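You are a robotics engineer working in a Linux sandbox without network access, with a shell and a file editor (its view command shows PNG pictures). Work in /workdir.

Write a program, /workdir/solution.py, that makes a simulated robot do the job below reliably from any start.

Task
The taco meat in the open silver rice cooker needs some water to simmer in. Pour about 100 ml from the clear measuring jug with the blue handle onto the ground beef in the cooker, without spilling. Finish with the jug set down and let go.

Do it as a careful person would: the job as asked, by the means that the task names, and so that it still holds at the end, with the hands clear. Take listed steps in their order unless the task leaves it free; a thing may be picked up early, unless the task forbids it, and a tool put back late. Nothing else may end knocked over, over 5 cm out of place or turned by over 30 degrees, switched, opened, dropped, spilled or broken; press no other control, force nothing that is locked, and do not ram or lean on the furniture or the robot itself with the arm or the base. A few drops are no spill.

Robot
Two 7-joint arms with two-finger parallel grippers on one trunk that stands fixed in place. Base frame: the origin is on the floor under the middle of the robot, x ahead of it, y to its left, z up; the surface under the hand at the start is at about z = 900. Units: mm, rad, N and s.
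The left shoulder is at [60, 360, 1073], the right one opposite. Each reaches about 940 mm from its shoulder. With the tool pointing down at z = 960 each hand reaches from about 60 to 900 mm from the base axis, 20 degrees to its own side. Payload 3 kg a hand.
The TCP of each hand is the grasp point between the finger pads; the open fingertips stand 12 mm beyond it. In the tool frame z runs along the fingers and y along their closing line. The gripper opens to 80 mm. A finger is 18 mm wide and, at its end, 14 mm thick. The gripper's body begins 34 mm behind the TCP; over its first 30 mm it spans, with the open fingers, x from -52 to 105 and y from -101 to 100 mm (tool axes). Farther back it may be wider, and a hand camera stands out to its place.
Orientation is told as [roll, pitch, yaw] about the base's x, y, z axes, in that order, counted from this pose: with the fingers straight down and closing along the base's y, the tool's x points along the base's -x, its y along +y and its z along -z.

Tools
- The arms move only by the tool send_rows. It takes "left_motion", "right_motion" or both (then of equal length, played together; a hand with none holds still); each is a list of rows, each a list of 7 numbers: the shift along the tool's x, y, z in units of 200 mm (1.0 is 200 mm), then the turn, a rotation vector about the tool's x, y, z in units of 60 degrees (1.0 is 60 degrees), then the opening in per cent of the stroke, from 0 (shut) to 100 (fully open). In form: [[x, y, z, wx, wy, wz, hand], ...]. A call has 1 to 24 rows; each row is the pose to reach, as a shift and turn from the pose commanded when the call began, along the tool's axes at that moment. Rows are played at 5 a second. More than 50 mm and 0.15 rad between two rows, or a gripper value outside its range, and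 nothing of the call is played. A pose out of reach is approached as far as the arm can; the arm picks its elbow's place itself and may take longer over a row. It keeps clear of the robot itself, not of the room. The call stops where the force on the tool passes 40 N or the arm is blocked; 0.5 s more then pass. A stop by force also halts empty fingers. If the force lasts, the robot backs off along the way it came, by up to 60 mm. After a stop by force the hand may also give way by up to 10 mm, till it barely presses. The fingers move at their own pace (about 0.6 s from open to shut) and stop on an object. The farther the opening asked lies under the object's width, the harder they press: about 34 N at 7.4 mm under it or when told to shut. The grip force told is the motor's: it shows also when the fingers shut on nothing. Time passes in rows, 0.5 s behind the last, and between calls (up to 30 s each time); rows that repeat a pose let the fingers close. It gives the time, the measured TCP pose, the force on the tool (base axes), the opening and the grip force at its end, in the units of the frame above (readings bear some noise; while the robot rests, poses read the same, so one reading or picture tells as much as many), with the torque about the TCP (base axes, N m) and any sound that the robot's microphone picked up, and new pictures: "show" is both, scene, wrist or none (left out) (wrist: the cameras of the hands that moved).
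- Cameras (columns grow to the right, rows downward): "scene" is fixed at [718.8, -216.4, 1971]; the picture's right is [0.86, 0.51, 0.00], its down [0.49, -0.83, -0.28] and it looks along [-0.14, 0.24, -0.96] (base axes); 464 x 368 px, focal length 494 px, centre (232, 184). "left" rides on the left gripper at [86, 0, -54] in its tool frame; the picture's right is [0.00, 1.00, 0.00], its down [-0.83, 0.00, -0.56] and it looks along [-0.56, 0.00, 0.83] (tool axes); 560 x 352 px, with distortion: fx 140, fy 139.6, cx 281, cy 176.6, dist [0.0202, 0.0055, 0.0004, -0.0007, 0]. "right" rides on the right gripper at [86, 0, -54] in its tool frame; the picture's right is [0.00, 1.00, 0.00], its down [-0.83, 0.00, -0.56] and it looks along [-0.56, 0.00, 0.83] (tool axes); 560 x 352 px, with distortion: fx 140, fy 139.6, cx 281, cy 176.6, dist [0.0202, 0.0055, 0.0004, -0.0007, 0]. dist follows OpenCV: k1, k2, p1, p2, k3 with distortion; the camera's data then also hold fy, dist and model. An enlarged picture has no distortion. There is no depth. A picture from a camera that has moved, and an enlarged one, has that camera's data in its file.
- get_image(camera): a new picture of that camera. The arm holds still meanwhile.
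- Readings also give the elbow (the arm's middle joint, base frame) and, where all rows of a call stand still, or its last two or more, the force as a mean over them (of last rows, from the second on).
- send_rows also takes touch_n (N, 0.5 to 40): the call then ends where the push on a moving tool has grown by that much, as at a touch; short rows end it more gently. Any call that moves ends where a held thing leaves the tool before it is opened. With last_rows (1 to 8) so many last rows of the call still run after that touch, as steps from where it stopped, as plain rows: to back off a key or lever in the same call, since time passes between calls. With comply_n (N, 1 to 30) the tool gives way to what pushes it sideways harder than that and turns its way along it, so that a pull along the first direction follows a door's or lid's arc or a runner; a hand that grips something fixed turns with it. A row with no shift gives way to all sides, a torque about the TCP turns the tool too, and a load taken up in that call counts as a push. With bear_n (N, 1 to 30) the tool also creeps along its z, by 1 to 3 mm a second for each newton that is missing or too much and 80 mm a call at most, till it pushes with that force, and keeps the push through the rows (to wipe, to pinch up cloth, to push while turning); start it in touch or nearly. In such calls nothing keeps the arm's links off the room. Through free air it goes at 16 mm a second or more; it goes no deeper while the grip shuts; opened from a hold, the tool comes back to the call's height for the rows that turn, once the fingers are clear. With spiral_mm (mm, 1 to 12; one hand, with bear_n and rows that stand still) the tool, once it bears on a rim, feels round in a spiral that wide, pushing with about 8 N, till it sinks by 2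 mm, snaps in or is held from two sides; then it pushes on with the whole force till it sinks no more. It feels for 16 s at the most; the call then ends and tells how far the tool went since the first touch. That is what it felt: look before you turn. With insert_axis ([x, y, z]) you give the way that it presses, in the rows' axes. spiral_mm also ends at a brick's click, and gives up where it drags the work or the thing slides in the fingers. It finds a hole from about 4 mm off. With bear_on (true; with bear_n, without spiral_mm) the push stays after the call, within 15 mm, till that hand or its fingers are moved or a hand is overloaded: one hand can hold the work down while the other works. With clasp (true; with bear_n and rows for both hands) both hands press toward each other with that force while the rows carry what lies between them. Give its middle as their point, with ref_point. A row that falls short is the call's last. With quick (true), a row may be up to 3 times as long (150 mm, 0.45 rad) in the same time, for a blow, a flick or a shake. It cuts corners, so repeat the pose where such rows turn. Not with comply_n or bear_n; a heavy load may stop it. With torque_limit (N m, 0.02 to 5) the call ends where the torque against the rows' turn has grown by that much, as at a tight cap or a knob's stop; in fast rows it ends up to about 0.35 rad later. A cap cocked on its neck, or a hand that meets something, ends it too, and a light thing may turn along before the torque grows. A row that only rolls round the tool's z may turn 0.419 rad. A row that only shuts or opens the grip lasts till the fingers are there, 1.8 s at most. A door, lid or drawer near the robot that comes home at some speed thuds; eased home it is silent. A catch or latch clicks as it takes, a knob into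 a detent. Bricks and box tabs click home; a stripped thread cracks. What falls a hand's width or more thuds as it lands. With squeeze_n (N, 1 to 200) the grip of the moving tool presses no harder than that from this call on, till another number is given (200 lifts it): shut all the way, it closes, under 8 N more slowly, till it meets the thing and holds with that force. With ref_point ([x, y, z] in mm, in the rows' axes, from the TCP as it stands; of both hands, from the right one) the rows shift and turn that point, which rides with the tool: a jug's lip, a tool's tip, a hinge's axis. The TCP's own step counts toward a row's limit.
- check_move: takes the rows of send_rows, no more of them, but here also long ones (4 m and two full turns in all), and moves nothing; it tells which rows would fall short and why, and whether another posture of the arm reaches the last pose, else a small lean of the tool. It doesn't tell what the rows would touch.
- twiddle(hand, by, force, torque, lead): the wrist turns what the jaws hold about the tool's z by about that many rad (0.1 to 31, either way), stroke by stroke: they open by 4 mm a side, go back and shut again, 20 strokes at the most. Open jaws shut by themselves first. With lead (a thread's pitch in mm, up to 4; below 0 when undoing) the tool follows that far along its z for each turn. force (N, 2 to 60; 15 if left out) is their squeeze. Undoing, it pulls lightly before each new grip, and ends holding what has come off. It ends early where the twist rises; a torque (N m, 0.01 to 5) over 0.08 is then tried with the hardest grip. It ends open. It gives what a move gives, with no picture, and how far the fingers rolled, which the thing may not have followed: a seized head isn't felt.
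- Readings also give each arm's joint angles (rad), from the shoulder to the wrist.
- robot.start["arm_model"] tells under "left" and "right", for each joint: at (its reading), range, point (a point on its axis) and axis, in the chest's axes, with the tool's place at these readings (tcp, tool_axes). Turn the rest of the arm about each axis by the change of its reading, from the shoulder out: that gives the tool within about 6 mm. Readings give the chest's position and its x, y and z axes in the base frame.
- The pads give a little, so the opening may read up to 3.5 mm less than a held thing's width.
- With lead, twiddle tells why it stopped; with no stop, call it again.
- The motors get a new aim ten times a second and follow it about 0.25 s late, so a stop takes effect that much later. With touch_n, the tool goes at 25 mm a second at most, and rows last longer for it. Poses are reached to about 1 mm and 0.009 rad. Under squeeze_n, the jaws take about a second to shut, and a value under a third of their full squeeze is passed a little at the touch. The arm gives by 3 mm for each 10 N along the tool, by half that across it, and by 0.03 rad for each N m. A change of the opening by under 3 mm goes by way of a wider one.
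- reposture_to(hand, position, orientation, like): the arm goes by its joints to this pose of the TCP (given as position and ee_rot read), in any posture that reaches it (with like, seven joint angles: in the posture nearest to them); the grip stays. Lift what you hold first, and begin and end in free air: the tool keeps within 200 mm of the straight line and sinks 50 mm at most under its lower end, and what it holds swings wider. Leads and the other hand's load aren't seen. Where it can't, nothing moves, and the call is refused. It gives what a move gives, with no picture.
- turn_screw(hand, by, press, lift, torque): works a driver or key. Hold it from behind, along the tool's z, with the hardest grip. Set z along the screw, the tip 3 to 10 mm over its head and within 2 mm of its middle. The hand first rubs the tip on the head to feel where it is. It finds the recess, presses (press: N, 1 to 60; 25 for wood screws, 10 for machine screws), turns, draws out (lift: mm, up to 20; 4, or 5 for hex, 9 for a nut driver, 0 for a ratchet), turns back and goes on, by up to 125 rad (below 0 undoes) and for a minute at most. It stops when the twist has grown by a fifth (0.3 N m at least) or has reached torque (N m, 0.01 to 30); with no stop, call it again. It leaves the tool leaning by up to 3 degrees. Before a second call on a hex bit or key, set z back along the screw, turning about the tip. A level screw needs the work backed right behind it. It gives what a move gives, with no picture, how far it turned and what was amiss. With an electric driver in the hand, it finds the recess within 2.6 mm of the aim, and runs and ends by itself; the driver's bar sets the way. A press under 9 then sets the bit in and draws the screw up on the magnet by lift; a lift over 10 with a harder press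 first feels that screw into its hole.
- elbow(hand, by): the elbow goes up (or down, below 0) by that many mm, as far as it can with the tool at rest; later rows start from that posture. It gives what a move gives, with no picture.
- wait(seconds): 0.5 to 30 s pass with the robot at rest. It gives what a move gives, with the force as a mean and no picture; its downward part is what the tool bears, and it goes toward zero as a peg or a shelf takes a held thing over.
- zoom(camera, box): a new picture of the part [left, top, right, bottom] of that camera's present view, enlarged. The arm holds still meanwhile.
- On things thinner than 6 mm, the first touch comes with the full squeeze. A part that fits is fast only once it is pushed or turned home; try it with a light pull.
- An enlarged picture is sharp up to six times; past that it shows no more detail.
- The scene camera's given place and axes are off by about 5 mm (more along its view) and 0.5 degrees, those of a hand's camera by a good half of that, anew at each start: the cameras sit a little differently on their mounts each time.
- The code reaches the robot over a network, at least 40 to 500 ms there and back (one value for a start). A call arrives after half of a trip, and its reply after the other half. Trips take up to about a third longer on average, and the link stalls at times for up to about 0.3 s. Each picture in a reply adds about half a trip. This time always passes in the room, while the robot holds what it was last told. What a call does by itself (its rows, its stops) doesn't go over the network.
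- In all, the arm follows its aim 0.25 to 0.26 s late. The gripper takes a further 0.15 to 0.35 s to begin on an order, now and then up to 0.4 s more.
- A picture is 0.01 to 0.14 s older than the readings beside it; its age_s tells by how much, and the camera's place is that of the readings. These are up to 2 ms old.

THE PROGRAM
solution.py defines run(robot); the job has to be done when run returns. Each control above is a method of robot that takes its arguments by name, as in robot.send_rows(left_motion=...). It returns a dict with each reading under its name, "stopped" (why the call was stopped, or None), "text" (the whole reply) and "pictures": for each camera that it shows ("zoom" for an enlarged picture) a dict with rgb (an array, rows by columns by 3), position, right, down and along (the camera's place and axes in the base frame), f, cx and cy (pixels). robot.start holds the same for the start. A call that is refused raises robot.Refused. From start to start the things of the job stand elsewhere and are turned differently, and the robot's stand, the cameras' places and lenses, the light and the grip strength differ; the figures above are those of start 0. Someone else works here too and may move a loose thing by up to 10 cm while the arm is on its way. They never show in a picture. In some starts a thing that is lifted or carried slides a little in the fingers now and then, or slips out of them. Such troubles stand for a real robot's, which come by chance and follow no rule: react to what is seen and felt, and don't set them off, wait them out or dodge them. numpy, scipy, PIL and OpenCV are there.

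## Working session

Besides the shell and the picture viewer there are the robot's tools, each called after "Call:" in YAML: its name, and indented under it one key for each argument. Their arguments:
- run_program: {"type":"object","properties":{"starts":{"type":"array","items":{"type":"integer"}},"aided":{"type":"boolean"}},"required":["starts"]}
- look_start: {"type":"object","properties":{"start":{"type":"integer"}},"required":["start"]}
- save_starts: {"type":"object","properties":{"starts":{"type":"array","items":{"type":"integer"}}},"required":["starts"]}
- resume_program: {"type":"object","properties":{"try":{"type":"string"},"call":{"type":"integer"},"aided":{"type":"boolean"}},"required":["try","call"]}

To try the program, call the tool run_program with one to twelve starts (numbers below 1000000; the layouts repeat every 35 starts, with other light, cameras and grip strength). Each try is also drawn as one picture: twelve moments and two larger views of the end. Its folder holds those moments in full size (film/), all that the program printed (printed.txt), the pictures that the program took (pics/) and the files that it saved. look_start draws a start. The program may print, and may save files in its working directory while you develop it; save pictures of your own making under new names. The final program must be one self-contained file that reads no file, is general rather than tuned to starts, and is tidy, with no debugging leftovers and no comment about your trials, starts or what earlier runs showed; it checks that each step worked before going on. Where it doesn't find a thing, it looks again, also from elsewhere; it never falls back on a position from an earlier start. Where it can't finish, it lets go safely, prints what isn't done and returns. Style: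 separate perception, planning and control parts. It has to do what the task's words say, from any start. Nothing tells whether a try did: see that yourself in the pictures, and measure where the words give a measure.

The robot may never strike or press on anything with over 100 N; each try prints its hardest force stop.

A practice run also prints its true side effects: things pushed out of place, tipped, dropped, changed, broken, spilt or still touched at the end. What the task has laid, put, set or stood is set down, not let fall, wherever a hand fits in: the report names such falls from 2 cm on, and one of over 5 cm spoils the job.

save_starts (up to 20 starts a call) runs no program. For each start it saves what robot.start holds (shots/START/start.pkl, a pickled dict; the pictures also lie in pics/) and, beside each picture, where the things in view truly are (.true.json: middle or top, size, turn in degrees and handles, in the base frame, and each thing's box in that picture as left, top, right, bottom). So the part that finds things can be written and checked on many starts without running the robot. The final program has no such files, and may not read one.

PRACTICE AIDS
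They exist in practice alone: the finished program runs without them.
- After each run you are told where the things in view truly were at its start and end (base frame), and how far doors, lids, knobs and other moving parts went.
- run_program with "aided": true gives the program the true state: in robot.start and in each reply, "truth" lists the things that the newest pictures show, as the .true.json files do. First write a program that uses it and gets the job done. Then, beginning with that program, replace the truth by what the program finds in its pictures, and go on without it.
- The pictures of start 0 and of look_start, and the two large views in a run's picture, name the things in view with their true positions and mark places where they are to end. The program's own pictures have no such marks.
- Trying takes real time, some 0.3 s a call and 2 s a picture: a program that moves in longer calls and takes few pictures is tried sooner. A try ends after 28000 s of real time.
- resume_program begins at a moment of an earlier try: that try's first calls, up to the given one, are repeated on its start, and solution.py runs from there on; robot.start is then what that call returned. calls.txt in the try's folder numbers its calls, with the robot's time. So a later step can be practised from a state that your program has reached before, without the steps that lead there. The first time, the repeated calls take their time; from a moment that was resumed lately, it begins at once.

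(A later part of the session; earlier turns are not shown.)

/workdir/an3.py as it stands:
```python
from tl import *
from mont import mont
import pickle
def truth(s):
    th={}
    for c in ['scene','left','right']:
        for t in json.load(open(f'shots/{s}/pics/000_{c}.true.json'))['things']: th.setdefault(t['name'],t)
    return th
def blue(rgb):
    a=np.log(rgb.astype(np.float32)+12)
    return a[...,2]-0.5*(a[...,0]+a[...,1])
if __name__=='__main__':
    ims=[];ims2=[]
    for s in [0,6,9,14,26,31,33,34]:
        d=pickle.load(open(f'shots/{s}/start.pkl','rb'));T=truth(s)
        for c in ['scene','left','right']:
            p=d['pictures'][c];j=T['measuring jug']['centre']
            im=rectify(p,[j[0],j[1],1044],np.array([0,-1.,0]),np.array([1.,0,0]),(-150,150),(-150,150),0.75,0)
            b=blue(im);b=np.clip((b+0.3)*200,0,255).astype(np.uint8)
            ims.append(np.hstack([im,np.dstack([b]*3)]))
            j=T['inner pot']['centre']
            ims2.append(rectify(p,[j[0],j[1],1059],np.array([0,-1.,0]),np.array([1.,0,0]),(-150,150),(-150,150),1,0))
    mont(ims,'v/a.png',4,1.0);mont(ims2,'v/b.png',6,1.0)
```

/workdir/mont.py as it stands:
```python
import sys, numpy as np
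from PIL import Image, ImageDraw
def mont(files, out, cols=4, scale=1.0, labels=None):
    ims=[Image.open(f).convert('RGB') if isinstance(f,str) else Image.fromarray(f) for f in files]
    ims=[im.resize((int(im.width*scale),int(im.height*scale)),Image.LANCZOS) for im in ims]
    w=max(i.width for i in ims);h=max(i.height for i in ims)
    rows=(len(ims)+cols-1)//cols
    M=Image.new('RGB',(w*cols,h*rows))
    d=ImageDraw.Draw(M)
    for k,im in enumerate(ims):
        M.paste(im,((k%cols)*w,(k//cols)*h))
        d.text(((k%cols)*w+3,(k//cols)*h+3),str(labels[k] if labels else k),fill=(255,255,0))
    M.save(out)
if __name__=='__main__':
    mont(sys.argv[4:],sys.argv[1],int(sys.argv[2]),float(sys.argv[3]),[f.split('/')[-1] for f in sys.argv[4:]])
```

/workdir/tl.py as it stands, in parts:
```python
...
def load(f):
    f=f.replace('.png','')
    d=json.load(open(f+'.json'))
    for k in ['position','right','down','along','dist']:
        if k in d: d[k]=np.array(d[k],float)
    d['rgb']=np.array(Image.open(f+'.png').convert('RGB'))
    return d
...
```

View /workdir/runs/009_start21/film.png

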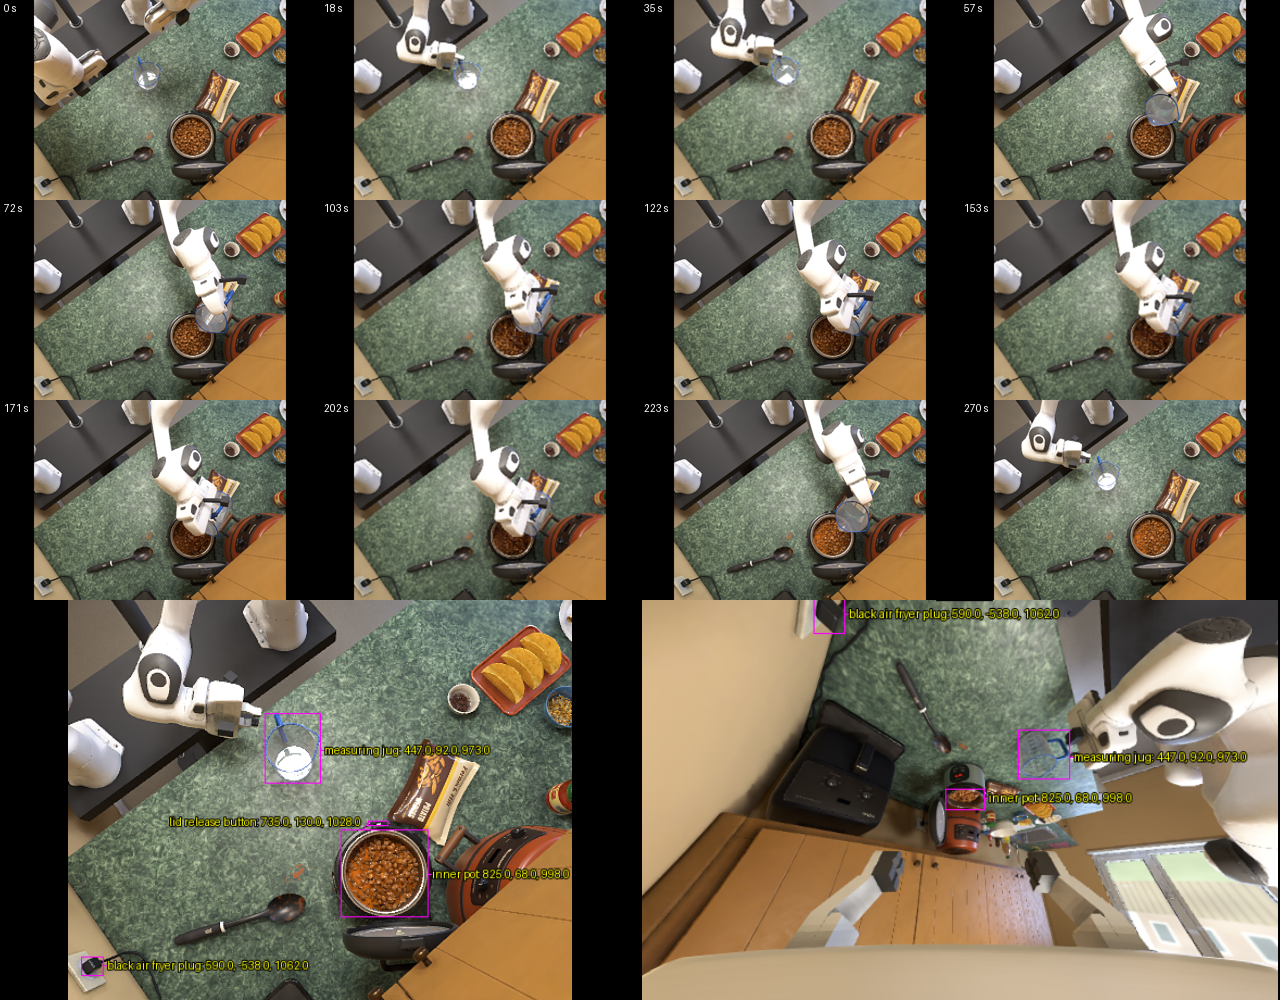

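```bash
cd /workdir; python - <<'E'
from an3 import *
for s in range(35):
    T=truth(s);j=T['measuring jug'];p=T['inner pot']['centre'];y=np.radians(j['yaw'])
    ax=np.array(j['handles'][0][:2])-99*np.array([np.cos(y),np.sin(y)])
    d=pickle.load(open(f'shots/{s}/start.pkl','rb'))
    print(s,'pot',p[:2],'jug',ax.round(),'rel',(ax-p[:2]).round(),'yaw',j['yaw'],'L',d['left_position'],'R',d['right_position'],'cam',d['pictures']['scene']['position'])
print(T)
E
python - <<'E'
import sys; sys.path.insert(0,'/workdir')
import os; os.chdir('/workdir')
from mont import mont
mont([f'shots/{s}/pics/000_scene.png' for s in [0,1,2,3,4,5,6,7,8,9,10,11]],'v/a.png',4,1.0,list(range(12)))
E
```

```text
0 pot [775.0, 18.0] jug [483. 104.] rel [-292.   86.] yaw 70.0 L [493.1, 223.8, 1389.8] R [478.2, -192.8, 1391.1] cam [ 718.8 -216.4 1971. ]
1 pot [825.0, 18.0] jug [ 440. -173.] rel [-385. -191.] yaw -107.0 L [477.3, 86.7, 1296.3] R [442.7, -300.3, 1382.5] cam [ 750.5 -138.6 2023. ]
2 pot [775.0, 18.0] jug [488.  55.] rel [-287.   37.] yaw -161.0 L [442.3, 199.8, 1375.3] R [447.9, -186.4, 1374.5] cam [ 729.4 -139.5 1990.5]
3 pot [825.0, -32.0] jug [506. -67.] rel [-319.  -35.] yaw -10.0 L [460.9, 152.4, 1342.9] R [501.3, -239.6, 1370.6] cam [ 816.4 -299.9 1956.4]
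4 pot [825.0, 18.0] jug [461.  18.] rel [-364.    0.] yaw -82.0 L [456.0, 166.2, 1393.7] R [446.9, -188.6, 1393.2] cam [ 769.   -11.9 2023.5]
5 pot [825.0, 18.0] jug [ 466. -116.] rel [-359. -134.] yaw 43.0 L [464.7, 139.4, 1316.2] R [440.7, -202.9, 1369.5] cam [ 455.6   34.  2020.8]
6 pot [775.0, 68.0] jug [329. 128.] rel [-446.   60.] yaw 39.0 L [464.4, 280.8, 1348.1] R [398.0, -101.0, 1394.2] cam [ 477.2 -115.2 2066.6]
7 pot [875.0, -32.0] jug [ 579. -132.] rel [-296. -100.] yaw -168.0 L [465.3, 137.5, 1386.3] R [442.8, -303.0, 1356.8] cam [ 807.4 -350.5 1954.7]
8 pot [775.0, 68.0] jug [396.  31.] rel [-379.  -37.] yaw -167.0 L [514.5, 319.7, 1315.5] R [535.3, -158.1, 1313.2] cam [ 757.2   70.  2035.6]
9 pot [825.0, -32.0] jug [412.  82.] rel [-413.  114.] yaw 106.0 L [428.0, 228.3, 1384.8] R [471.6, -216.9, 1325.7] cam [ 772.4 -244.9 2025.9]
10 pot [775.0, 18.0] jug [366. -39.] rel [-409.  -57.] yaw 64.0 L [457.5, 161.0, 1362.9] R [521.3, -178.6, 1296.4] cam [ 767.1  -37.5 2025.6]
11 pot [825.0, 18.0] jug [449. 117.] rel [-376.   99.] yaw -84.0 L [477.4, 202.3, 1375.1] R [459.3, -156.0, 1390.9] cam [ 742.2 -219.6 2008. ]
12 pot [775.0, 18.0] jug [365. 173.] rel [-410.  155.] yaw 46.0 L [498.5, 322.0, 1300.2] R [466.0, -134.9, 1346.0] cam [ 766.9  208.6 2053.9]
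13 pot [825.0, 18.0] jug [549.  85.] rel [-276.   67.] yaw 77.0 L [472.1, 214.5, 1382.4] R [489.6, -165.2, 1300.2] cam [ 808.3  135.  1987.2]
14 pot [775.0, 18.0] jug [465.  31.] rel [-310.   13.] yaw 10.0 L [554.2, 305.3, 1333.0] R [459.0, -156.7, 1332.1] cam [ 278.9    3.9 1993.8]
15 pot [775.0, -32.0] jug [ 349. -318.] rel [-426. -286.] yaw -70.0 L [482.0, 55.7, 1340.4] R [498.0, -480.1, 1345.7] cam [ 515.2    9.  2030.6]
16 pot [875.0, 68.0] jug [ 491. -142.] rel [-384. -210.] yaw 96.0 L [463.1, 144.5, 1374.2] R [454.5, -169.5, 1349.3] cam [ 747.6  -84.6 2032.9]
17 pot [825.0, 18.0] jug [387.  12.] rel [-438.   -6.] yaw 52.0 L [444.7, 193.8, 1370.0] R [466.8, -131.5, 1371.1] cam [ 464.7  -23.  2080.9]
18 pot [775.0, 68.0] jug [483. 133.] rel [-292.   65.] yaw 122.0 L [436.5, 331.9, 1314.8] R [395.7, -108.9, 1394.3] cam [ 758.5  107.  2017.4]
19 pot [825.0, 18.0] jug [ 479. -205.] rel [-346. -223.] yaw -51.0 L [470.5, 119.1, 1355.8] R [476.9, -232.7, 1368.6] cam [ 695.  -193.8 2006.8]
20 pot [775.0, 18.0] jug [439.  52.] rel [-336.   34.] yaw -24.0 L [468.4, 263.1, 1343.2] R [514.0, -167.0, 1365.6] cam [ 511.5  197.  2032.1]
21 pot [825.0, 68.0] jug [474.  89.] rel [-351.   21.] yaw 166.0 L [475.8, 215.3, 1379.3] R [465.0, -138.9, 1364.9] cam [ 752.4  -66.  2019.9]
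22 pot [825.0, 18.0] jug [ 486. -123.] rel [-339. -141.] yaw -115.0 L [462.0, 147.6, 1375.3] R [525.5, -312.0, 1296.2] cam [ 639.3 -229.6 2008.8]
23 pot [775.0, 68.0] jug [346. 138.] rel [-429.   70.] yaw 168.0 L [406.3, 265.1, 1372.8] R [481.0, -62.7, 1314.0] cam [ 584.3  151.1 2090.8]
24 pot [825.0, -32.0] jug [ 434. -164.] rel [-391. -132.] yaw -39.0 L [475.9, 94.7, 1301.5] R [508.8, -360.3, 1359.5] cam [ 511.3 -234.6 2031.3]
25 pot [825.0, 68.0] jug [ 487. -206.] rel [-338. -274.] yaw 134.0 L [542.7, 181.1, 1294.4] R [472.7, -255.9, 1343.9] cam [ 752.4 -140.6 2002.1]
26 pot [825.0, -32.0] jug [ 460. -163.] rel [-365. -131.] yaw -96.0 L [463.8, 142.7, 1374.5] R [511.4, -265.3, 1391.6] cam [ 483.2  220.6 1986.6]
27 pot [875.0, 68.0] jug [520. 212.] rel [-355.  144.] yaw -37.0 L [521.3, 391.5, 1344.3] R [408.1, -45.1, 1347.5] cam [ 686.2 -121.3 2035. ]
28 pot [825.0, 18.0] jug [ 476. -106.] rel [-349. -124.] yaw -112.0 L [452.1, 176.1, 1387.3] R [455.5, -292.2, 1358.3] cam [ 765.1   -7.1 2010.2]
29 pot [825.0, -32.0] jug [439.  20.] rel [-386.   52.] yaw -72.0 L [465.3, 136.5, 1331.9] R [451.3, -177.2, 1378.7] cam [ 733.9 -116.6 2044.4]
30 pot [875.0, 68.0] jug [532. 180.] rel [-343.  112.] yaw -94.0 L [532.6, 412.2, 1368.5] R [475.5, -96.6, 1355.1] cam [ 840.   297.9 2046.9]
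31 pot [875.0, -32.0] jug [584. 119.] rel [-291.  151.] yaw -78.0 L [452.3, 175.2, 1379.5] R [452.4, -174.9, 1341.5] cam [ 472.  -405.3 2293. ]
32 pot [825.0, 18.0] jug [ 501. -104.] rel [-324. -122.] yaw -164.0 L [470.4, 118.2, 1379.8] R [574.6, -224.5, 1305.3] cam [ 440.7   69.8 2003.3]
33 pot [825.0, 18.0] jug [383.  22.] rel [-442.    4.] yaw -59.0 L [523.1, 282.5, 1328.9] R [466.1, -134.8, 1346.7] cam [ 477.   147.5 2098.6]
34 pot [875.0, 18.0] jug [ 535. -299.] rel [-340. -317.] yaw -1.0 L [465.7, 135.7, 1352.2] R [450.2, -252.2, 1339.3] cam [ 661.8 -411.3 1959.2]
{'measuring jug': {'name': 'measuring jug', 'centre': [559.0, -300.0, 973.0], 'size': [166.0, 120.0, 145.0], 'yaw': -1.0, 'tilt': 0, 'foot_top_z': [900.0, 1045.0], 'handles': [[634.0, -301.0, 988.0]], 'box': [123, 283, 208, 350]}, 'inner pot': {'name': 'inner pot', 'centre': [875.0, 18.0, 998.0], 'size': [188.0, 188.0, 124.0], 'yaw': -124.0, 'tilt': 0, 'foot_top_z': [936.0, 1059.0], 'box': [229, 104, 308, 175]}}
```

View /workdir/v/a.png

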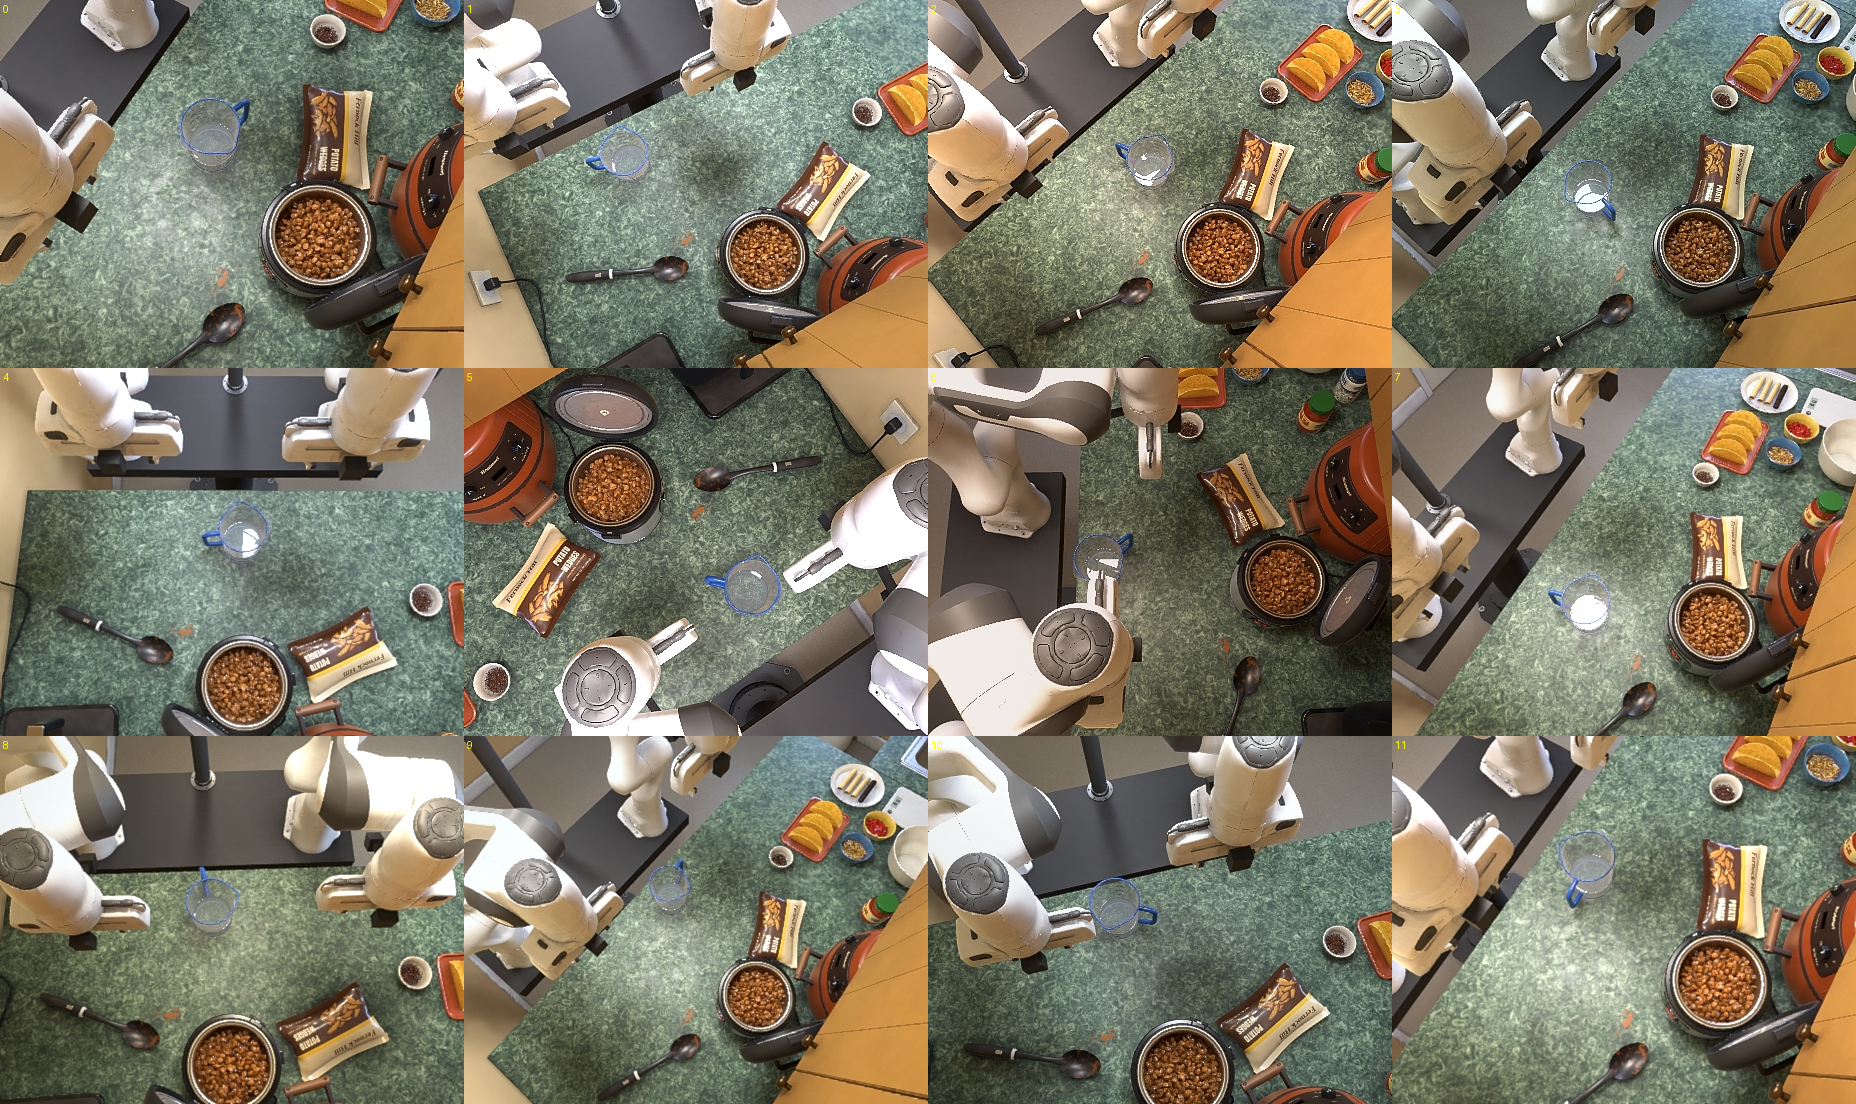

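```bash
cd /workdir; ls runs/009_start21/pics | head -40; python - <<'E'
from an3 import *
ims=[]
for n in ['004_left','007_left','009_left','013_left','017_left','028_left','037_left','050_left']:
    import os
    f=f'runs/009_start21/pics/{n}.png'
    if not os.path.exists(f): print('no',n); continue
    p=load(f);b=np.clip((blue(p['rgb'])+0.3)*200,0,255).astype(np.uint8)
    ims+= [p['rgb'],np.dstack([b]*3)]
mont(ims,'v/a.png',4,0.85)
E
```

```text
000_left.json
000_left.png
000_right.json
000_right.png
000_scene.json
000_scene.png
005_left.json
005_left.png
009_left.json
009_left.png
013_left.json
013_left.png
017_left.json
017_left.png
021_left.json
021_left.png
025_left.json
025_left.png
028_left.json
028_left.png
032_left.json
032_left.png
037_left.json
037_left.png
038_left.json
038_left.png
038_scene.json
038_scene.png
039_left.json
039_left.png
039_scene.json
039_scene.png
042_left.json
042_left.png
043_left.json
043_left.png
043_scene.json
043_scene.png
044_right.json
044_right.png
no 004_left
no 007_left
```

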